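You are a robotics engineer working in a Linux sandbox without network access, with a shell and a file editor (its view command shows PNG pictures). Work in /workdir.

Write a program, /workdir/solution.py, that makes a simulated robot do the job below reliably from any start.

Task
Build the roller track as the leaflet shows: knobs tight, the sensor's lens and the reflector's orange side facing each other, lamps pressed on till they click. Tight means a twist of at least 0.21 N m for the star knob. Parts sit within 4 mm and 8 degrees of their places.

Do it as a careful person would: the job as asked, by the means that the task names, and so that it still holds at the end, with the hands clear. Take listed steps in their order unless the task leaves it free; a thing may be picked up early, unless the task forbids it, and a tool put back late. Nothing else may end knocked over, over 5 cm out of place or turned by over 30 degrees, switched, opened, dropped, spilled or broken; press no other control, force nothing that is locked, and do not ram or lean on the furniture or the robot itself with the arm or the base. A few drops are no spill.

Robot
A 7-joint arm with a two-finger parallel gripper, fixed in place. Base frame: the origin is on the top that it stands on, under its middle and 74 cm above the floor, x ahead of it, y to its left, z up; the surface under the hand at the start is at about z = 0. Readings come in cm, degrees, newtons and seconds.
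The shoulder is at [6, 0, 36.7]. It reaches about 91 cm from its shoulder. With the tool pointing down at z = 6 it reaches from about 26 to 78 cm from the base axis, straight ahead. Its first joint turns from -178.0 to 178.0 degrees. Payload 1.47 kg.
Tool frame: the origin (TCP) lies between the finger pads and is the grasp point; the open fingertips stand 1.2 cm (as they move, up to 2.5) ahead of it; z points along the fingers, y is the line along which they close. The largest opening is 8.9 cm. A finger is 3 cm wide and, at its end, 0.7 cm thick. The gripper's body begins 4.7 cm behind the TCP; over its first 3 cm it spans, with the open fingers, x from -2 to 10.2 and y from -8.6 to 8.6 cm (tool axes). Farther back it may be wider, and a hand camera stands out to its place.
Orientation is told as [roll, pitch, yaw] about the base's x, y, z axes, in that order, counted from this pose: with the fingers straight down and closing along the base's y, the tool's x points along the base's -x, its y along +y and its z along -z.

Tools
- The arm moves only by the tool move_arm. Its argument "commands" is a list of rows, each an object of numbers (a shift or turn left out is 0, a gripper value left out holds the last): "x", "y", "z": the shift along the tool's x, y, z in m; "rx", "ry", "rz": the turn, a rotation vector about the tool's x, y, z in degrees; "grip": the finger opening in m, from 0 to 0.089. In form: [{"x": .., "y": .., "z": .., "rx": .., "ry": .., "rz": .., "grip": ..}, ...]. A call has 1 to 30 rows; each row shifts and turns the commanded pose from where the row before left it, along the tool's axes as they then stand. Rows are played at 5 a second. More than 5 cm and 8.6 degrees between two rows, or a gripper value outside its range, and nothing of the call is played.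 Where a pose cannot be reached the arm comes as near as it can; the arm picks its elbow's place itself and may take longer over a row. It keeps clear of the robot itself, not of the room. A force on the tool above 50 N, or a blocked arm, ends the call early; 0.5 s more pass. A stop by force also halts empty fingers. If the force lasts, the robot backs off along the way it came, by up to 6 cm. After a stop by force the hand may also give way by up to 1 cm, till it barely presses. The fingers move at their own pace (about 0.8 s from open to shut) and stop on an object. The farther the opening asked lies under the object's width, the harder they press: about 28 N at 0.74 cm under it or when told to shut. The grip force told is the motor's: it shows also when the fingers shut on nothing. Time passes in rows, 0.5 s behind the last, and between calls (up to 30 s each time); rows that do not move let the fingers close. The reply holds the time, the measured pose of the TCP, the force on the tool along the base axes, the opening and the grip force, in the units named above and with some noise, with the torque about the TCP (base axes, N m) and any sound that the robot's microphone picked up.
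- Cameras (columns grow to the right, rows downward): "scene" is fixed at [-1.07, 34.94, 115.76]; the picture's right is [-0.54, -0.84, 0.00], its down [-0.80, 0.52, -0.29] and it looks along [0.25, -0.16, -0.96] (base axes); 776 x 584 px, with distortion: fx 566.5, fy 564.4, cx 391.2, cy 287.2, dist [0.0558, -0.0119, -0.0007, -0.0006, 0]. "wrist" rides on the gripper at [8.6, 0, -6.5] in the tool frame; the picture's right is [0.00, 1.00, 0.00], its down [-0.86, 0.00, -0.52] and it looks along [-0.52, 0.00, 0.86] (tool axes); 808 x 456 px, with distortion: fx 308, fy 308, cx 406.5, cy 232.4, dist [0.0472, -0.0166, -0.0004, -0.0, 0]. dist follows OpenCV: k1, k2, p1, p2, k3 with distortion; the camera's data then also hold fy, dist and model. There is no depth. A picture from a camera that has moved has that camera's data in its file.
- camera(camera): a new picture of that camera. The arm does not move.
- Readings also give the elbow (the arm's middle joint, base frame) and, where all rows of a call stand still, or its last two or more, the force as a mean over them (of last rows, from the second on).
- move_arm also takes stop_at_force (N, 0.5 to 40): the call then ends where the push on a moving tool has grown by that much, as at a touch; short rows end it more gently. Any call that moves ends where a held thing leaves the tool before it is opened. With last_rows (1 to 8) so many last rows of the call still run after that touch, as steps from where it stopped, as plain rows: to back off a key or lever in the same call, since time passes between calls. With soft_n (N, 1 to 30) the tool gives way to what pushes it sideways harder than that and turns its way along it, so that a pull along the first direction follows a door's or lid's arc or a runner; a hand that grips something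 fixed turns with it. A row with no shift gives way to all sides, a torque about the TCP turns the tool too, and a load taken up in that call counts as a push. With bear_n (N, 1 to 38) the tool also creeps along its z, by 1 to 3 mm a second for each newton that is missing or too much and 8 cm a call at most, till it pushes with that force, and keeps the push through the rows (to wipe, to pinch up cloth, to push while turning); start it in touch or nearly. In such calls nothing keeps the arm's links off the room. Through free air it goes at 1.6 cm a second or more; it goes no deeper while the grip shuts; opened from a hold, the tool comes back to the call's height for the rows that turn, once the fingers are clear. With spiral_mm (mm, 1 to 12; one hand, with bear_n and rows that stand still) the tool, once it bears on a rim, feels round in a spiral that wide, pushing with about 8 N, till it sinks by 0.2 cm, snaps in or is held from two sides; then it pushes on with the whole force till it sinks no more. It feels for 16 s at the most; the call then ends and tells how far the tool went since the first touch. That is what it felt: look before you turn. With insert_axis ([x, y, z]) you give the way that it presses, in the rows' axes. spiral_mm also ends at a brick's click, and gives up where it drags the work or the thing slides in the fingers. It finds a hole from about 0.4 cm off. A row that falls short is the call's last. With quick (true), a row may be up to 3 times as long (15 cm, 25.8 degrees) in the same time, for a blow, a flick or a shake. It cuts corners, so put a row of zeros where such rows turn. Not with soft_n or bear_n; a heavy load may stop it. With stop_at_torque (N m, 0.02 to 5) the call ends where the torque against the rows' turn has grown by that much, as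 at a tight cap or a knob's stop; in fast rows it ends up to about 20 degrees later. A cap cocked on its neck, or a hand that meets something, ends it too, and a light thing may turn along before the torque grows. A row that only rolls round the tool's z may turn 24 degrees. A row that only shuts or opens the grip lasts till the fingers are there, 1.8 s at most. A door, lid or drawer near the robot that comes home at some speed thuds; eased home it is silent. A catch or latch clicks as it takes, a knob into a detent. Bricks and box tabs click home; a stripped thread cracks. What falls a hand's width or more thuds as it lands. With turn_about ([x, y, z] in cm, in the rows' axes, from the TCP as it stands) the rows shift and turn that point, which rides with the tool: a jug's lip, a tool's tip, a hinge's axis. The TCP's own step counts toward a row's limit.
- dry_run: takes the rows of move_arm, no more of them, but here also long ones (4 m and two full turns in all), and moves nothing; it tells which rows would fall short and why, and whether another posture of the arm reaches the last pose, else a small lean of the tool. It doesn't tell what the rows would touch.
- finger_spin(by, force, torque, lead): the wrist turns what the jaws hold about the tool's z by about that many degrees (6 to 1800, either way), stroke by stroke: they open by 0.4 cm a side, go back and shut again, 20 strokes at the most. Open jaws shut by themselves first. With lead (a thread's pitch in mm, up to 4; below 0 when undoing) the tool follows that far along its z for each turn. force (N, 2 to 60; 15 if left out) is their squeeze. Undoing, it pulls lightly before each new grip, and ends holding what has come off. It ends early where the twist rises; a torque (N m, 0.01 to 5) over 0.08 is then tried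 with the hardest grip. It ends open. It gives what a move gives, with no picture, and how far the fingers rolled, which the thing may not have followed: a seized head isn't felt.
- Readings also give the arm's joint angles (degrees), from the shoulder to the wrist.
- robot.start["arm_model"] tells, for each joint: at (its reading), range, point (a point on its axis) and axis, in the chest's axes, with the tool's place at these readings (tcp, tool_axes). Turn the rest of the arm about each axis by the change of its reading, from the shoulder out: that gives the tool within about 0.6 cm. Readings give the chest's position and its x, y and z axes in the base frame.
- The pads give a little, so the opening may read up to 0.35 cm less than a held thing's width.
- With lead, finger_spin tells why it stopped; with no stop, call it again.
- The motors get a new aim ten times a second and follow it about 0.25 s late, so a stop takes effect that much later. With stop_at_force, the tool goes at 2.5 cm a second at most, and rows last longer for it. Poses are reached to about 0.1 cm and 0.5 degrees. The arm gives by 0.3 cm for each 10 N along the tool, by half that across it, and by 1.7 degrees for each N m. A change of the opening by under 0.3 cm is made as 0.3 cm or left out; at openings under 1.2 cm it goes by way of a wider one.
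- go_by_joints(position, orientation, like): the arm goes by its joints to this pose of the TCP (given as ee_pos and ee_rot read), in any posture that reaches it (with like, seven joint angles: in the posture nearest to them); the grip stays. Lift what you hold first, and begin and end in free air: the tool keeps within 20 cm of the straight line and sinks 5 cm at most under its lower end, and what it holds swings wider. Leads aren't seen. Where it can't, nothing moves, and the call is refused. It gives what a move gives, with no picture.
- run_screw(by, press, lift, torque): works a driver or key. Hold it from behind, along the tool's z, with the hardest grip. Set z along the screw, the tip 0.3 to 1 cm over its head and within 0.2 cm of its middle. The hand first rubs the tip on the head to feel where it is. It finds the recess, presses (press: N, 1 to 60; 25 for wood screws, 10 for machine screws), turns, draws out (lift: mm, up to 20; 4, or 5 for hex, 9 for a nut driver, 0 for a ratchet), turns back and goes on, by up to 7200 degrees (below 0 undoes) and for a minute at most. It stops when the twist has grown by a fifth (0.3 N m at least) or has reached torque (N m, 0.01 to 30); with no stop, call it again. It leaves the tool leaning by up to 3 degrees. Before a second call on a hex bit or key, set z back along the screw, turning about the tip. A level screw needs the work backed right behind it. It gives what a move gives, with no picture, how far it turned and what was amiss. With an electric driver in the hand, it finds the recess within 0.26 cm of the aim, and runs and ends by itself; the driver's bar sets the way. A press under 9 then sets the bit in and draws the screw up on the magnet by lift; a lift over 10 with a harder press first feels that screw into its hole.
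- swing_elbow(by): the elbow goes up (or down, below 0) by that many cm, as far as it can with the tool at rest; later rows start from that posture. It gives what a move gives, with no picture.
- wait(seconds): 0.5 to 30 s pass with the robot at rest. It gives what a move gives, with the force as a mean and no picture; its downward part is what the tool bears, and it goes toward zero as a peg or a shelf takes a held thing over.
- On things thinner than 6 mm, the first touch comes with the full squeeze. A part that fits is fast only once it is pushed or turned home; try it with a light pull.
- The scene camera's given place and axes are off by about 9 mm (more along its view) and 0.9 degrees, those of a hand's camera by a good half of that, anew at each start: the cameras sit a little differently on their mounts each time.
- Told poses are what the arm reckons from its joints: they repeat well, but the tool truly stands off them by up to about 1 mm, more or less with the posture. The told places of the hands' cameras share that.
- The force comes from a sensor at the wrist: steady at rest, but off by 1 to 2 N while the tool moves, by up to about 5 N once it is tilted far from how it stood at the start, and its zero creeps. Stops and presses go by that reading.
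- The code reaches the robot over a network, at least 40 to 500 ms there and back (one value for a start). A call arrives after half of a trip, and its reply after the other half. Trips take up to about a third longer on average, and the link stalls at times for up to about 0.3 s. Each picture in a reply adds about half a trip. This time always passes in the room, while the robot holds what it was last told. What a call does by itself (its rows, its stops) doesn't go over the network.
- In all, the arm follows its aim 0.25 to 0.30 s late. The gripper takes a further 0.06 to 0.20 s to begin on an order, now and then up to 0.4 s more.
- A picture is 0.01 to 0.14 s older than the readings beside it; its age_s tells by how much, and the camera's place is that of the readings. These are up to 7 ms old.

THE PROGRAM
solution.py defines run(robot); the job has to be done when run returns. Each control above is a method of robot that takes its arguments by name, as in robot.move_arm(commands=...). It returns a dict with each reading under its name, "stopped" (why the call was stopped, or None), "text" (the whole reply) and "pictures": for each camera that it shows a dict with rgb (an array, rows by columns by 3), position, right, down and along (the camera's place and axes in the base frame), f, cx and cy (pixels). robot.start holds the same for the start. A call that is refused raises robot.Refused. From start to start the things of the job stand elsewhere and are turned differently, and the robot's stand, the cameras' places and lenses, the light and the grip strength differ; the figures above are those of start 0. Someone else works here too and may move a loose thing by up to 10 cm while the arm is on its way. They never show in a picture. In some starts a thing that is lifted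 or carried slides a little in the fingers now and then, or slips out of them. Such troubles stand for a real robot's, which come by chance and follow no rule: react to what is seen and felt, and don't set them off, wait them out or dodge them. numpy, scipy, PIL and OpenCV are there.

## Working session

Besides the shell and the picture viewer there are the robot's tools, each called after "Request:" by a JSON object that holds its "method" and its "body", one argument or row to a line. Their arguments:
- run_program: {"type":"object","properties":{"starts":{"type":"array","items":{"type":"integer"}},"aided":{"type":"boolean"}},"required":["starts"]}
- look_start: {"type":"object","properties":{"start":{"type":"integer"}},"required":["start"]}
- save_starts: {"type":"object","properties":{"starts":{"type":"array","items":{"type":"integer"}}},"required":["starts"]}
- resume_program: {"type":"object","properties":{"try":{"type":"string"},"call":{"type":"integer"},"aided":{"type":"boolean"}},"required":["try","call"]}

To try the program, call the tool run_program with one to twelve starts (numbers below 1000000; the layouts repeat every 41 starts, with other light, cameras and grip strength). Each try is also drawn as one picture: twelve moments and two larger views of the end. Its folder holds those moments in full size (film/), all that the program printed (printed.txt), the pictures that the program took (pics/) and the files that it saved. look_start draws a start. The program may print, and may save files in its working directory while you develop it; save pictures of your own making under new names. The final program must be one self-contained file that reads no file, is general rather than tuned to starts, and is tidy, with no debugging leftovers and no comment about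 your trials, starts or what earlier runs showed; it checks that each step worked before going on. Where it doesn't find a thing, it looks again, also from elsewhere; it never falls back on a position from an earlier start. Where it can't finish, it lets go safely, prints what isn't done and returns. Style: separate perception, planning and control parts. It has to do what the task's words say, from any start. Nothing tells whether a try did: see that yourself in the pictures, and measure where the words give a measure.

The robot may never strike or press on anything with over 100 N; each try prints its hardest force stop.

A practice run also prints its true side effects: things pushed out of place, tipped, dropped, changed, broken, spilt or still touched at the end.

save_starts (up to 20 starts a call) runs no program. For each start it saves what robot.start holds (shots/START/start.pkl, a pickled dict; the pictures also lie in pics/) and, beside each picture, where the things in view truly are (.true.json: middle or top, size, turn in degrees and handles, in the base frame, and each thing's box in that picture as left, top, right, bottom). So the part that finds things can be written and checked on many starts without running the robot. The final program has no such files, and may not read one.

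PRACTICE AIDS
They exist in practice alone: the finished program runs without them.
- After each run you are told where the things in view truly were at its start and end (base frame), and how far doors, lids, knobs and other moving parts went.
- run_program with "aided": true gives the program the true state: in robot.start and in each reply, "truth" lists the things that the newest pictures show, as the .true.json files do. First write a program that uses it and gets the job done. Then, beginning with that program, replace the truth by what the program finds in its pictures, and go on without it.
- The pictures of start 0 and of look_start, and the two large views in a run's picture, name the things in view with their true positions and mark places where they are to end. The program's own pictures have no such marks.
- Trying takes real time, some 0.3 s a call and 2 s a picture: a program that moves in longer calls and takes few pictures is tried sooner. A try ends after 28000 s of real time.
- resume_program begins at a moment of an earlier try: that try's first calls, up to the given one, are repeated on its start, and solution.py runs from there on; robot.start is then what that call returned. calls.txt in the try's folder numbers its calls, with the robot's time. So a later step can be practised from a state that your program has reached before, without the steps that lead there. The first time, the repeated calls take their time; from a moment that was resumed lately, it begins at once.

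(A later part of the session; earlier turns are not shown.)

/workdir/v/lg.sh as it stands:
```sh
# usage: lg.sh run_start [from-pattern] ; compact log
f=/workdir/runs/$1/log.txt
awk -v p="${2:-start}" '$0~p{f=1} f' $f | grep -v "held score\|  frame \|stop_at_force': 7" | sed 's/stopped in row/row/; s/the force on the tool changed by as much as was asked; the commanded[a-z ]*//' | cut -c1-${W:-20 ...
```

```bash
cd /workdir && cat src/m_job.py
```

```text
# ======================================================================================
# Control: looking, taking, fitting
# ======================================================================================

UNSEEN = union([box((-45, 45), (-70, 70), (0, 14), PLAIN), box((24, 60), (-90, 90), (0, 28), PLAIN), WALL])


class Worker:
    """Carries out looks and moves, and checks each of them."""

    def __init__(self, robot):
        self.arm = Arm(robot)
        self.scene = self.planner = None
        self.held = self.grip = None
        self.way_out = []
        self.fixed = set()

    def travel(self, goal, obstacles=None):
        """Goes to a posture with whatever the hand holds; if there is no way from here, by the open room above."""
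        room = Room(self.scene.obstacles(self.held) if obstacles is None else obstacles)
        load = apply(inverse(self.grip.tool), self.held.kind.points[::3]) if self.held else NO_POINTS
        if not self.take_route(goal, room, load):
            self.unwind(room, load)
            if not self.take_route(goal, room, load):
                raise Setback('the arm did not get through')

    def take_route(self, goal, room, load):
        """Goes to a posture on a free route, and on another if the arm will not follow; tells whether it arrived."""
        arm, shunned = self.arm, []
        for attempt in range(4):
            corners = room.route(arm.joints, goal, arm.opening, load, shunned)
            if corners is None:
                break
            bend = (2.5 if self.held else 6.0) / (1 + attempt)
            stops = [stop for a, b in zip([arm.joints] + corners, corners) for stop in hops(a, b, bend)]
            missed = next((stop for stop in stops if not self.hop(stop, room, load)), None)
            if missed is None:
                return True
            shunned.append((arm.joints + missed) / 2)
        return False

    def unwind(self, room, load):
        """Frees the arm of a cramped posture: by rows up and out into the open, then into an easy posture there."""
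        arm = self.arm
        for tool in room.way_into_the_open(arm.aim, arm.opening, load):
            arm.follow([tool], 2.0, stop_at_force=12)
            self.check_hold()
        joints = posture(arm.tool)[0]
        if joints is not None and arm.tool[2, 3] > OPEN_HEIGHT - 5:
            arm.jump(arm.tool, joints)
            self.check_hold()

    def travel_to(self, station, joints):
        """Goes to where the work at a station begins; a station that is not reached is shunned from then on."""
        try:
            self.travel(joints)
        except Setback:
            if not self.has_lost_hold():
                self.planner.failures.append(station.tool)
            raise

    def hop(self, joints, room, load):
        """Goes to a posture by the joints, else by rows if these stay in free room; tells whether it arrived."""
        arm, tool = self.arm, tool_at(joints)
        arrived = arm.jump(tool, joints)
        self.check_hold()
        passed = None if arrived or (apart(arm.tool, tool)[1] > 25 and not self.held) else slide(arm.joints, [tool])
        if passed is not None and np.abs(passed[-1] - joints).max() < 45 and room.leeway(passed, arm.opening, load)[0].min() > 1:
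            arrived = arm.follow([tool], 2.0, stop_at_force=15)
            self.check_hold()
        return arrived

    def has_lost_hold(self):
        return self.held and self.arm.opening < 0.5 * self.grip.width

    def check_hold(self):
        if self.has_lost_hold():
            raise Setback(f'the {self.held.kind.name} slipped out of the fingers')

    def views_from(self, postures_, obstacles=None):
        views = []
        self.arm.grip(WIDE)
        for joints in postures_:
            with contextlib.suppress(Setback):
                self.travel(joints, obstacles)
                views.append(self.arm.look())
        if 2 * len(views) <= len(postures_):
            raise Setback('the camera did not get to where it can see')
        return views

    def survey_views(self, frame, turn=0):
        return self.views_from(survey_postures(frame, turn), UNSEEN.at(frame) + PEDESTAL)

    def views_of(self, spot, turn=0):
        room = Room(self.scene.obstacles())
        views = self.views_from(viewing_postures(spot, self.arm.seat, room, self.arm.joints, turn))
        for view in views:
            self.scene.register(view, spot)
        return views

    def get_bearings(self, start_pictures):
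        """Finds the frame, learns how the hand's camera sits, and takes stock of the bench."""
        overhead = View(start_pictures['scene'], Camera())
        overhead.camera.balance([overhead.rgb])
        frame, score = spot_frame([overhead])
        frame = frame if score > 0.2 else flat_pose(35, 0, 0)
        for attempt in range(4):
            views = self.survey_views(frame, 7 * attempt)
            self.arm.camera.balance([view.rgb for view in views])
            rough, (frame, _) = frame, spot_frame(views)
            if apart(rough, frame)[1] < 15:
                views += self.views_from(calibration_postures(frame), UNSEEN.at(frame) + PEDESTAL)
                frame, score = calibrate(frame, views, self.arm.camera)
                if score > 0.5:
                    self.scene = Scene(frame)
                    self.planner = Planner(self.scene)
                    return self.take_stock(views)
        raise Setback('the frame was not found')

    def take_stock(self, views):
        """Finds the furniture and all loose parts anew; looks closer at those that are in doubt."""
        scene = self.scene
        scene.find_furniture(views)
        scene.search(views, scene.loose())
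        for _ in range(12):
            part = next((part for part in scene.loose() if not part.verified), None)
            if part is None:
                break
            self.look_again([part], part.middle(), older=views)
            if scene.missing(part.kind):
                scene.blanks.append((part.kind, part.middle()))
                scene.search(views, [])

    def look_again(self, parts, spot, older=(), turn=0):
        """Looks about a spot from several sides, to find some parts anew and any that were knocked out of the track."""
        scene, views = self.scene, self.views_of(spot, turn)
        if older:
            scene.search(views + older, parts, spot)
        elif scene.find_anew(parts, views, spot):
            scene.find_anew(scene.displaced(views), views, spot)

    def withdraw(self):
        """Leads the hand out of a tight place on the way that was planned for that."""
        way, self.way_out = self.way_out, []
        if way:
            self.arm.follow(way, 0.8, stop_at_force=20 if self.held else 10)

    def approach(self, move):
        """Brings the open fingers about a part, checking by sight on the way; gives the correction to the plan."""
        arm, scene, part = self.arm, self.scene, move.part
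        arm.grip(move.pick.opening)
        self.travel_to(move.pick, move.pick.empty_joints)
        planned, view = part.pose, arm.look()
        scene.prepare([view])
        part.pose, score = scene.refitted(part, view)
        far, turn = apart(planned @ pose(part.kind.middle), part.pose @ pose(part.kind.middle))
        strays = scene.strays(view, part)
        faint, moved = score < 0.35, far > 0.6 or turn > 8
        if (faint and moved) or ((faint or moved) and not part.trusted):
            part.pose = planned
            strays += [] if part.trusted else [part]
        scene.doubts += [(stray.kind, stray.middle()) for stray in strays]
        if strays:
            raise Setback(f'the {strays[0].kind.name} is not where it was', strays)
        correction = part.pose @ inverse(planned)
        way = [correction @ tool for tool in move.pick.empty]
        self.way_out = way[1:]
        if not arm.follow(way[::-1], 0.6, stop_at_force=10):
            self.planner.failures.append(move.pick.tool)
            raise Setback(f'the fingers did not get to the {part.kind.name}', [part])
        return correction

    def grasp(self, move):
        arm, part, grip = self.arm, move.part, move.grip
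        correction = self.approach(move)
        if part.kind is END_STOP and grip.width > 1:
            grip = self.reach_round(part, grip)
        arm.grip(0)
        if not grip.width - max(0.2, 0.15 * grip.width) < arm.opening < grip.width + 0.3:
            self.planner.failures.append(move.pick.tool)
            arm.grip(move.pick.opening)
            part.verified = False
            raise Setback(f'the fingers did not close on the {part.kind.name}', [part])
        self.held, self.grip, arm.clicks = part, grip, 0
        return correction

    def reach_round(self, part, grip):
        """Lowers the fingertips beside the edges of a flat plate as far as they go; gives the grip that this makes."""
        arm = self.arm
        arm.grip(grip.width + 0.6)
        arm.follow([shifted(arm.aim, -0.6 * Z)], 0.15, stop_at_force=6)
        return grip._replace(tool=inverse(part.pose) @ arm.tool)

    def take(self, move):
        arm, correction = self.arm, self.grasp(move)
        lifted = arm.follow([correction @ tool for tool in move.pick.loaded[1:]], 0.6, stop_at_force=15)
        self.check_hold()
        if not lifted:
            self.planner.failures.append(move.pick.tool)
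            arm.follow([correction @ move.pick.tool], 0.3, stop_at_force=8)
            self.let_go(move.pick.opening)
            raise Setback(f'the {move.part.kind.name} is caught', [move.part])
        self.way_out = []

    def shove(self, move):
        """Pushes or drags a part along the bench with the shut fingers, and finds it anew."""
        arm, part, correction = self.arm, move.part, self.approach(move)
        start, end, *way_out = (correction @ tool for tool in move.pick.loaded)
        if move.on_top:
            arm.push(DRAG_PUSH)
        limits = dict(bear_n=DRAG_PUSH, soft_n=12) if move.on_top else dict(stop_at_force=9)
        arm.follow([shifted(arm.aim, end[:3, 3] - start[:3, 3])], 0.3, **limits)
        self.way_out = [shifted(tool, arm.aim[:3, 3] - end[:3, 3]) for tool in way_out]
        self.withdraw()
        before, part.pose = part.middle(), correction @ move.place
        self.look_again([part], part.middle())
        if any(length(other.middle() - before) < 1 for other in self.scene.loose(part.kind)):
            self.planner.failures += [move.pick.tool] * 3

    def let_go(self, opening):
        part, self.held = self.held, None
        part.pose, part.trusted = self.arm.tool @ inverse(self.grip.tool), False
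        self.arm.grip(opening)

    def sight(self):
        """Looks at the part in the fingers and corrects the grip; gives the view."""
        view = self.arm.look()
        tool, score = self.scene.held_pose(self.held, self.grip, view)
        if score > 0.2:
            point = apply(tool @ inverse(self.grip.tool), self.grip.point)
            self.grip = self.grip._replace(tool=tool, point=point)
        return view

    def line_up(self, move):
        """Brings the held part just over its place, correcting by sight; gives the tool's pose for that place."""
        arm, scene, step, frame = self.arm, self.scene, move.step, self.scene.frame
        for height in (HOVER - 3, (step.entry if step else 0) + 1.0, None):
            view = self.sight()
            if step:
                held = self.held.kind.shape.at(arm.tool @ inverse(self.grip.tool))
                frame = scene.frame_in(view, move.drop.place[:3, 3], frame, held)
            place = frame @ inverse(scene.frame) @ move.drop.place
            tool = place @ self.grip.tool
            there = arm.follow([shifted(tool, Z * (height or (step.entry if step else 0) + 0.8))], 0.6, stop_at_force=10)
            self.check_hold()
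            if not there:
                self.planner.failures.append(move.drop.tool)
                raise Setback(f'the {self.held.kind.name} did not get to its place', spot=place[:3, 3])
        return tool

    def lower(self, tool):
        """Lowers the held part till it bears; gives how far it then is above its place."""
        self.arm.follow([shifted(tool, -0.5 * Z)], 0.15, stop_at_force=7)
        self.check_hold()
        return self.arm.tool[2, 3] - tool[2, 3]

    def insert(self, tool, spiral, entry=0.0):
        """Lowers the held part into a slot or onto a peg, feeling for the way if it catches; tells whether it went in."""
        slack = 0.4 * entry if entry > 1.5 else 0.33
        if self.lower(tool) > slack:
            self.arm.feel(spiral)
            self.check_hold()
        return self.arm.tool[2, 3] - tool[2, 3] < slack

    def fix(self, step, tool):
        """Puts the held part aside, or lays, screws or clicks it into its place; tells whether it got there."""
        if step is None:
            return self.insert(tool, 4) if self.held.kind is END_STOP else self.lower(tool) < 0.6
        if step.fixing == 'laid':
            return self.insert(tool, 4, step.entry)
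        if step.fixing == 'clicked':
            return self.insert(tool, 3) and self.click(step)
        if self.lower(tool) > step.entry + 0.3:
            return False
        if self.arm.screw(KNOB_TORQUE, KNOB_LEAD):
            self.fixed.add(step)
        return True

    def click(self, step):
        """Presses the held lamp home and listens for it. One that stays silent is eased off and pressed harder."""
        arm = self.arm
        for force in LAMP_PUSHES:
            arm.push(force)
            self.check_hold()
            if arm.clicks > 0:
                self.fixed.add(step)
                return True
            arm.push(2)
            arm.follow([shifted(arm.aim, 0.45 * Z)], 0.15)
        return False

    def deliver(self, move):
        """Carries the held part to the bench or into the track, lets go and checks by sight."""
        arm, step = self.arm, move.step
        self.travel_to(move.drop, move.drop.loaded_joints)
        for _ in range(3):
            self.way_out = move.drop.loaded[-1:]
            if self.fix(step, self.line_up(move)):
                return self.leave(move)
            self.way_out = [shifted(arm.aim, Z * (move.drop.loaded[-1][2, 3] - arm.aim[2, 3]))]
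            self.withdraw()
            self.check_hold()
        self.planner.failures.append(move.drop.tool)
        raise Setback(f'the {move.part.kind.name} does not go in', spot=move.drop.place[:3, 3])

    def leave(self, move):
        arm, scene, part, step = self.arm, self.scene, move.part, move.step
        self.let_go(move.drop.opening)
        self.way_out = [arm.aim @ inverse(move.drop.tool) @ tool for tool in move.drop.empty[1:]]
        self.withdraw()
        if step and step.fixing == 'clicked' and arm.clicks < 1:
            self.fixed.discard(step)
        part.pose, view = move.drop.place, arm.look()
        scene.register(view, part.middle(), part.solid())
        scene.prepare([view])
        part.pose, score = scene.as_left(part, view)
        aslant = part.kind in (RAIL, END_STOP) and abs(part.pose[2, 2]) < 0.95
        if score < 0.3 or aslant or (step and not self.is_done(step, part)):
            raise Setback(f'the {part.kind.name} does not sit as it should', [part])
        part.score, part.step, part.clear, part.handled = max(score, SURE), step, True, True

    def is_done(self, step, part):
        return sits(step, part.pose, self.scene.frame) and (step.fixing == 'laid' or step in self.fixed)

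    def set_down(self):
        """Gets rid of the held part: on the bare bench if it can be, else gently where the hand is."""
        part = self.held
        move = self.planner.set_down(part, self.grip)
        if move:
            with contextlib.suppress(Setback):
                return self.deliver(move)
        if self.held:
            start = self.arm.aim
            self.arm.follow([shifted(start, -start[2, 3] * Z)], 0.3, stop_at_force=7)
            self.let_go(self.grip.width + 1.5)
            self.way_out = [shifted(self.arm.aim, HOVER * Z)]
        self.withdraw()
        raise Setback(f'the {part.kind.name} was left where the hand was', [part])


# ======================================================================================
# The job
# ======================================================================================

UNWORKABLE = (ArithmeticError, LookupError, ValueError, cv2.error)


class Job:
    """Works through the leaflet; after a setback it looks again and goes on from what it sees."""

    def __init__(self, robot):
        self.worker = Worker(robot)
        self.start_pictures = robot.start['pictures']
        self.surveys = 0

    def open_steps(self):
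        return [step for step in STEPS if not (self.worker.scene and self.worker.scene.fitted(step))]

    def survey(self):
        worker, self.surveys = self.worker, self.surveys + 1
        views = worker.survey_views(worker.scene.frame, (9, -6, 4, -10)[self.surveys % 4])
        worker.take_stock(views)
        worker.scene.search(views, [], None, tumbled_guesses)

    def advance(self, step):
        """Makes one move toward a step."""
        worker, scene, planner = self.worker, self.worker.scene, self.worker.planner
        for part in scene.loose(step.kind):
            far, turn = misfit(step, part.pose, scene.frame)
            if worker.is_done(step, part):
                part.step = step
                return
            move = step.fixing != 'laid' and far < step.entry + 0.3 and turn < 8 and planner.regrip(part, step)
            if move:
                worker.grasp(move)
                worker.fix(step, worker.arm.aim)
                return worker.leave(move._replace(drop=move.drop._replace(place=scene.frame @ step.place)))
        move = planner.clearing_move(step) or planner.next_move(step)
        if move is None:
            return self.survey()
        if isinstance(move, Shove):
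            return worker.shove(move)
        if move.step and not move.part.front_known:
            move.part.front_known = True
            return worker.look_again([move.part], move.part.middle(), turn=40)
        worker.take(move)
        worker.deliver(move)

    def recover(self, setback):
        worker, doubtful, spot = self.worker, setback.doubtful, setback.spot
        if worker.has_lost_hold():
            doubtful, spot = [worker.held], worker.arm.tool[:3, 3] * (1, 1, 0) + 2 * Z
            worker.let_go(worker.grip.width + 1.5)
            worker.scene.parts.remove(doubtful[0])
        worker.withdraw()
        if worker.held:
            worker.set_down()
        if spot is not None:
            worker.look_again(doubtful, spot)
            if any(worker.scene.missing(part.kind) for part in doubtful):
                self.survey()

    def attempt(self, action, *arguments):
        """Runs an action, and recovers from it and from the recovery if need be."""
        for _ in range(4):
            try:
                return action(*arguments)
            except (Setback, *UNWORKABLE) as trouble:
                setback = trouble if isinstance(trouble, Setback) else Setback(f'a pose could not be worked out ({trouble})')
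                print(f'Looking again: {setback}.')
                action, arguments = self.recover, (setback,)

    def build(self):
        self.worker.get_bearings(self.start_pictures)
        if any(map(self.worker.scene.missing, KINDS)):
            self.attempt(self.survey)
        tries = collections.Counter()
        while self.open_steps() and self.surveys < 8:
            step = self.open_steps()[0]
            tries[step] += 1
            if tries[step] > 20:
                break
            self.attempt(self.advance, step)
            if not self.open_steps():
                self.attempt(self.worker.look_again, [], apply(self.worker.scene.frame, (0, 0, 6)))
            elif step.kind is END_STOP and self.worker.scene.fitted(step):
                self.attempt(self.worker.look_again, [], self.worker.scene.fitted(step).middle())

    def finish(self):
        """Leaves the hand empty and clear of the work, and tells what is not done."""
        worker = self.worker
        with contextlib.suppress(Setback):
            worker.withdraw()
            if worker.held:
                worker.set_down()
        if worker.scene:
            with contextlib.suppress(Setback):
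                worker.travel(calibration_postures(shifted(worker.scene.frame, 8 * Z))[1])
        left = self.open_steps()
        print('Not done: ' + ', '.join(step.name for step in left) + '.' if left else 'The roller track is built.')


def run(robot):
    job = Job(robot)
    try:
        job.build()
    except (Setback, robot.Refused, *UNWORKABLE) as trouble:
        print(f'Stopped: {trouble}.')
    finally:
        job.finish()
```

```bash
cd /workdir && W=220 bash v/lg.sh 037_start86 "" | head -150 | cut -c1-220; ls runs/037_start86; tail -30 runs/037_start86/printed.txt
```

```text
     0 #0    start
    43 #39     search 16 views cpu 28.65 [('guide rail', [1.6, -31.2, 1.2], 1.0, 0.86), ('guide rail', [5.2, -25.8, 1.2], 1.0, 0.78), ('brake roller', [0.3, 36.1, 2.4], 0.0, 0.65), ('brake roller', [-20.5, 18.3, 1.2], 0.
    43 #39    look_again ['star knob'] [  4.88 -16.77   1.48]
    87 #50     search 20 views cpu 21.64 [('star knob', [4.9, -16.7, 1.5], 0.0, 0.45)]  []
    87 #50   ADVANCE roller 1
    87 #50    MOVE star knob at [-4.  -5.8  1.5] -> [-24. -49.   1.] lean 0,0 cost 0.3,0.4,0.4 op 4.8,4.8 ways 2
   116 #51      REFUSED go_by_joints it found no way there; nothing moved [-56.  -2.  -2. 151.   0.  32. -73.] [-96. -19.  60. 170.  41.  26. -12.] [ 23. -19.  12.]
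   119 #53      REFUSED go_by_joints it found no way there; nothing moved [-94.  -6.  49. 155.   9.  29.  12.] [-96. -19.  60. 170.  41.  26. -12.] [ 23. -19.  12.]
   124 #55     refit approach star knob score 0.69 moved [0.1  2.24] err [-0.08  0.14 -0.02]
   130 #57     grasped w 3.08
   149 #69     lowered, above 0.1
   155 #72     refit as_left star knob score 0.79 moved [0.28 0.27] err [ 0.04  0.14 -0.02]
   155 #72   ADVANCE roller 1
   155 #72    MOVE SHOVE top=True star knob at [  4.9 -16.7   1.5] by [-6.   0.3  0. ] lean 0 cost 1.5
   189 #76     refit approach star knob score 0.64 moved [0.04 0.61] err [ 0.85  0.5  -0.02]
   196 #78         move_arm {'bear_n': 5, 'soft_n': 3} [  5.75 -16.03   4.92] w 0.0 F [0.3, 1.6, 4.7] None [] [] 59.6] elbow: [12.81, -13.6, 62.29] joints allow a turn about the tool's z of: [290.0, -170.0] chest positio
   200 #79         move_arm {'bear_n': 5, 'soft_n': 12} [  2.55 -19.02   4.33] w 0.0 F [0.8, -0.4, 4.3] None [] []  5.3, -65.9] elbow: [10.99, -14.3, 62.31] joints allow a turn about the tool's z of: [290.0, -160.0] ches
   205 #80    look_again ['star knob'] [  0.39 -20.7    1.48]
   220 #92     search 4 views cpu 2.83 [('star knob', [4.3, -18.9, 1.3], 0.22, 0.75)]  []
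   220 #92   ADVANCE roller 1
   220 #92    MOVE star knob at [  4.3 -18.9   1.3] -> [-33. -48.   0.] lean 25,60 cost 3.5,2.5,8.6 op 4.2,4.8 ways 2
   228 #95     refit approach star knob score 0.68 moved [0.04 0.29] err [-0.1   0.05  0.01]
   234 #97     grasped w 3.04
   254 #109    lowered, above 0.15
   259 #112    refit as_left star knob score 0.64 moved [0.24 0.21] 
   259 #112  ADVANCE roller 1
   259 #112   planned True cpu 13.46
   259 #112   MOVE steel roller at [-3.9 36.1  2.4] -> roller 1 lean 2,2 cost 0.3,3.1,0.1 op 3.2,4.3 ways 2
   282 #118    refit approach steel roller score 0.77 moved [0.07 0.34] err [-0.05 -0.02 -0.01]
   288 #120    grasped w 2.45
   305 #129    lowered, above -0.03
   310 #132    refit as_left steel roller score 0.78 moved [0.02 0.35] err [-0.06  0.1  -0.  ]
   310 #132  ADVANCE roller 2
   310 #132   MOVE steel roller at [-8.2 36.1  2.4] -> roller 2 lean 2,2 cost 0.3,0.1,0.5 op 4.3,3.2 ways 2
   314 #135    refit approach steel roller score 0.44 moved [0.03 0.46] err [-0.06 -0.02 -0.01]
   320 #137    grasped w 2.48
   339 #147    lowered, above -0.05
   345 #150    refit as_left steel roller score 0.75 moved [0.02 0.5 ] err [-0.02  0.05 -0.01]
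   345 #150  ADVANCE roller 3
   345 #150   MOVE steel roller at [ 4.5 36.2  2.4] -> roller 3 lean 6,2 cost 0.3,2.1,0.6 op 3.2,3.2 ways 2
   353 #153    refit approach steel roller score 0.76 moved [0.08 0.45] err [-0.05 -0.02 -0.01]
   359 #155    grasped w 2.48
   377 #165    lowered, above 0.01
   382 #168    refit as_left steel roller score 0.67 moved [0.06 0.33] err [-0.    0.06 -0.01]
   382 #168  ADVANCE roller 4
   382 #168   MOVE steel roller at [-16.6  36.1   2.4] -> roller 4 lean 2,2 cost 0.3,0.0,0.7 op 4.3,3.2 ways 2
   386 #171    refit approach steel roller score 0.48 moved [0.07 0.35] err [-0.02 -0.06 -0.01]
   393 #173    grasped w 2.45
   410 #183    lowered, above 0.05
   416 #186    refit as_left steel roller score 0.72 moved [0.02 0.33] err [-0.02  0.07 -0.  ]
   416 #186  ADVANCE roller 5
   416 #186   MOVE steel roller at [28.1 35.   1.2] -> roller 5 lean 2,2 cost 0.3,0.4,0.7 op 4.3,3.2 ways 2
   423 #190    refit approach steel roller score 0.49 moved [0.03 0.2 ] err [0.02 0.1  0.05]
   429 #192    grasped w 2.48
   438 #196    FAULT injected steel roller [ 4.19  0.46 17.49]
   442 #199  SETBACK the steel roller slipped out of the fingers  []
   444 #200   look_again ['steel roller'] [4.18 0.47 2.  ]
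   458 #211    search 4 views cpu 15.53 [] MISSING ['steel roller']
   458 #211    search 4 views cpu 7.43 [('steel roller', [2.3, -1.3, 4.3], -0.44, 0.86)]  []
   458 #211  ADVANCE roller 5
   458 #211   MOVE steel roller at [ 2.3 -1.3  4.3] -> roller 5 lean 14,12 cost 0.0,1.3,0.7 op 4.3,3.2 ways 2
   490 #214     REFUSED go_by_joints it found no way there; nothing moved [-141.  -19.   78.  153. -122.  -35.   75.] [-170.   29.  104.  171.  -66.   19.    5.] [ 28. -19.  14.]
   498 #219     REFUSED go_by_joints it found no way there; nothing moved [-160.   40.  109.  158.  -55.   37.    3.] [-170.   29.  104.  171.  -66.   19.    5.] [ 28. -19.  14.]
   501 #220     REFUSED go_by_joints it found no way there; nothing moved [-166.   37.  103.  168.  -68.   28.    7.] [-170.   29.  104.  171.  -66.   19.    5.] [ 28. -19.  14.]
   502 #221     REFUSED go_by_joints it found no way there; nothing moved [-166.   37.  103.  168.  -68.   28.    7.] [-170.   29.  104.  171.  -66.   19.    5.] [ 28. -19.  14.]
   519 #226     REFUSED go_by_joints it found no way there; nothing moved [-101.    7.   49.  150.  -32.   42.  -14.] [-170.   29.  104.  171.  -66.   19.    5.] [ 28. -19.  14.]
   523 #229     REFUSED go_by_joints it found no way there; nothing moved [-145.    8.   84.  161.  -67.   11.   14.] [-170.   29.  104.  171.  -66.   19.    5.] [ 28. -19.  14.]
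   526 #230     REFUSED go_by_joints it found no way there; nothing moved [-166.   26.  102.  168.  -69.   19.    9.] [-170.   29.  104.  171.  -66.   19.    5.] [ 28. -19.  14.]
   528 #232    refit approach steel roller score 0.79 moved [0.08 0.14] err [-0.1   0.05 -0.01]
   534 #234    grasped w 2.45
   558 #247    lowered, above 0.03
   564 #250    refit as_left steel roller score 0.76 moved [0.03 0.35] err [ 0.02  0.03 -0.  ]
   564 #250  ADVANCE roller 6
   564 #250   MOVE steel roller at [-30.5  40.2   1.2] -> roller 6 lean 2,2 cost 0.3,0.1,0.7 op 4.3,3.2 ways 2
   570 #254    refit approach steel roller score 0.61 moved [0.12 0.12] err [-0.   -0.11  0.05]
   576 #256    grasped w 2.48
   598 #268    lowered, above 0.01
   603 #271    refit as_left steel roller score 0.74 moved [0.02 0.37] err [-0.    0.06 -0.01]
   603 #271  ADVANCE roller 7
   603 #271   MOVE brake roller at [-20.5  18.3   1.2] -> roller 7 lean 2,2 cost 0.3,0.9,0.7 op 4.3,3.2 ways 2
   608 #274    refit approach brake roller score 0.83 moved [0.08 0.25] err [-0.13  0.02  0.03]
   614 #276    grasped w 2.45
   633 #286    lowered, above -0.01
   638 #289    refit as_left brake roller score 0.83 moved [0.02 0.32] err [ 0.02  0.1  -0.01]
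   638 #289  ADVANCE roller 8
   638 #289   MOVE brake roller at [ 0.3 36.1  2.4] -> roller 8 lean 2,2 cost 0.3,0.1,0.6 op 4.3,3.2 ways 2
   645 #293    refit approach brake roller score 0.81 moved [0.02 0.21] err [-0.05 -0.04 -0.02]
   651 #295    grasped w 2.48
   652 #296        move_arm {'stop_at_force': 15} [ 0.23 36.09  6.32] w 0.0 F [-0.7, -0.4, -0.3] row 4: the held thing left the tool; the commanded pose is now the measured one [] [] 
   652 #296  SETBACK the brake roller slipped out of the fingers  []
   656 #298   look_again ['brake roller'] [ 0.23 36.09  1.99]
   671 #310    search 5 views cpu 1.01 [('brake roller', [0.3, 36.2, 2.4], -0.0, 0.74)]  []
   671 #310  ADVANCE roller 8
   671 #310   MOVE brake roller at [ 0.3 36.2  2.4] -> roller 8 lean 2,2 cost 0.3,0.1,0.6 op 4.3,3.2 ways 2
   677 #314    refit approach brake roller score 0.81 moved [0.04 0.27] err [-0.11 -0.06 -0.02]
   683 #316    grasped w 2.45
   686 #317        move_arm {'stop_at_force': 15} [ 0.21 36.17 10.01] w 0.0 F [-0.5, 0.1, -0.4] row 11: the held thing left the tool; the commanded pose is now the measured on [] [] 
   686 #317  SETBACK the brake roller slipped out of the fingers  []
   690 #319   look_again ['brake roller'] [ 0.21 36.17  1.99]
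   704 #331    search 5 views cpu 0.85 [('brake roller', [0.3, 36.2, 2.4], -0.0, 0.75)]  []
   704 #331  ADVANCE roller 8
   704 #331   MOVE brake roller at [ 0.3 36.2  2.4] -> roller 8 lean 2,2 cost 0.3,0.1,0.6 op 4.3,3.2 ways 2
   710 #335    refit approach brake roller score 0.81 moved [0.02 0.31] err [-0.1   0.   -0.02]
   716 #337    grasped w 2.45
   736 #348    lowered, above -0.01
   741 #351    refit as_left brake roller score 0.84 moved [0.02 0.21] err [-0.02  0.03 -0.01]
   741 #351  ADVANCE end stop
   741 #351   MOVE end stop at [12.  36.3  4.3] -> end stop lean 0,0 cost 0.0,0.1,0.2 op 2.2,2.2 ways 2
   748 #355    refit approach end stop score 0.97 moved [0.06 0.09] err [-0.05 -0.01  0.  ]
   755 #357    grasped w 0.38
   778 #369    lowered, above 0.04
   784 #372    refit as_left end stop score 0.97 moved [0.06 0.07] err [-0.01  0.01  0.  ]
   784 #372   look_again [] [  0.02 -18.46   6.5 ]
   795 #381  ADVANCE far guide rail
   795 #381   MOVE guide rail at [  5.2 -25.8   1.2] -> far guide rail lean 0,0 cost 1.1,0.4,1.4 op 2.1,2.1 ways 2
   800 #384    refit approach guide rail score 0.98 moved [0.06 0.13] err [-0.02  0.   -0.01]
   806 #386    grasped w 0.28
   827 #397    lowered, above -0.04
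   832 #400    refit as_left guide rail score 0.97 moved [0.1  0.31] err [-0.01  0.09 -0.02]
   832 #400  ADVANCE near guide rail
   832 #400   MOVE guide rail at [  1.6 -31.2   1.2] -> near guide rail lean 0,0 cost 0.3,1.7,2.1 op 2.1,2.1 ways 2
   843 #407    refit approach guide rail score 0.98 moved [0.06 0.13] err [-0.07 -0.05 -0.01]
   849 #409    grasped w 0.28
   871 #420    lowered, above -0.08
   876 #423    refit as_left guide rail score 0.93 moved [0.03 0.17] err [ 0.01  0.04 -0.02]
   876 #423  ADVANCE star knob 1
   876 #423   MOVE star knob at [-33.2 -48.1   1.9] -> star knob 1 lean 0,0 cost 0.3,0.2,0.0 op 4.8,4.8 ways 2
   886 #430    refit approach star knob score 0.72 moved [0.01 0.1 ] 
   892 #432    grasped w 2.9
   914 #444    lowered, above 0.66
   978 #445        finger_spin {'by': 1080, 'force': 20, 'torque': 0.3, 'lead': 1.25} [10.01 15.18 11.95] w 4.44 F [0.0, -0.6, 0.0] None [] [] 
  1039 #446        finger_spin {'by': 1080, 'force': 20, 'torque': 0.3, 'lead': 1.25} [10.03 15.22 11.61] w 4.44 F [0.1, -0.5, 0.3] None [] [] 
  1064 #447        finger_spin {'by': 1080, 'force': 20, 'torque': 0.3, 'lead': 1.25} [10.01 15.26 11.58] w 4.44 F [-0.3, -0.7, 0.2] the twist at the wrist rose to the torque asked for [] [] 
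  1070 #450    refit as_left star knob score 0.45 moved [0.13 0.09] err [-0.11 -0.05  0.04]
  1070 #450  ADVANCE star knob 2
  1070 #450   MOVE star knob at [ 17.8 -16.9   1.5] -> [  3. -27.   0.] lean 31,60 cost 3.5,3.9,8.6 op 4.8,4.8 ways 2
  1082 #457    refit approach star knob score 0.59 moved [0.11 1.19] err [ 0.08  0.01 -0.02]
  1087 #459    grasped w 2.97
  1102 #468        move_arm {'stop_at_force': 10} [  1.06 -28.64   4.14] w 2.97 F [-0.7, 0.5, -0.7] None ['heard: thud, thud'] [] 
  1104 #469    lowered, above -0.2
  1110 #472    refit as_left star knob score 0.58 moved [0.09 0.13] err [-0.01  0.02 -0.06]
  1110 #472  ADVANCE star knob 2
  1110 #472   MOVE star knob at [  3.  -27.1   1.9] -> star knob 2 lean 0,0 cost 0.3,0.0,0.0 op 4.8,4.8 ways 2
  1117 #477    refit approach star knob score 0.69 moved [0.08 0.05] err [-0.04 -0.06 -0.06]
  1123 #479    grasped w 3.01
  1139 #489    lowered, above 0.77
  1203 #490        finger_spin {'by': 1080, 'force': 20, 'torque': 0.3, 'lead': 1.25} [  9.9  -11.78  11.95] w 4.44 F [-0.3, -0.8, 0.2] None [] [] 
  1265 #491        finger_spin {'by': 1080, 'force': 20, 'torque': 0.3, 'lead': 1.25} [  9.88 -11.74  11.72] w 4.44 F [-0.1, -0.8, 0.0] None [] [] 
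  1289 #492        finger_spin {'by': 1080, 'force': 20, 'torque': 0.3, 'lead': 1.25} [  9.99 -11.76  11.76] w 4.44 F [-0.3, -1.0, 0.4] the twist at the wrist rose to the torque asked for [] [] 
  1295 #495    refit as_left star knob score 0.46 moved [0.09 0.02] err [-0.12  0.04  0.04]
calls.txt
film
film.png
log.txt
pics
printed.txt
solution.py
state
Looking again: the steel roller slipped out of the fingers.
Looking again: the brake roller slipped out of the fingers.
Looking again: the brake roller slipped out of the fingers.
Looking again: the sensor is not where it was.
Not done: sensor, green lamp, red lamp.
```

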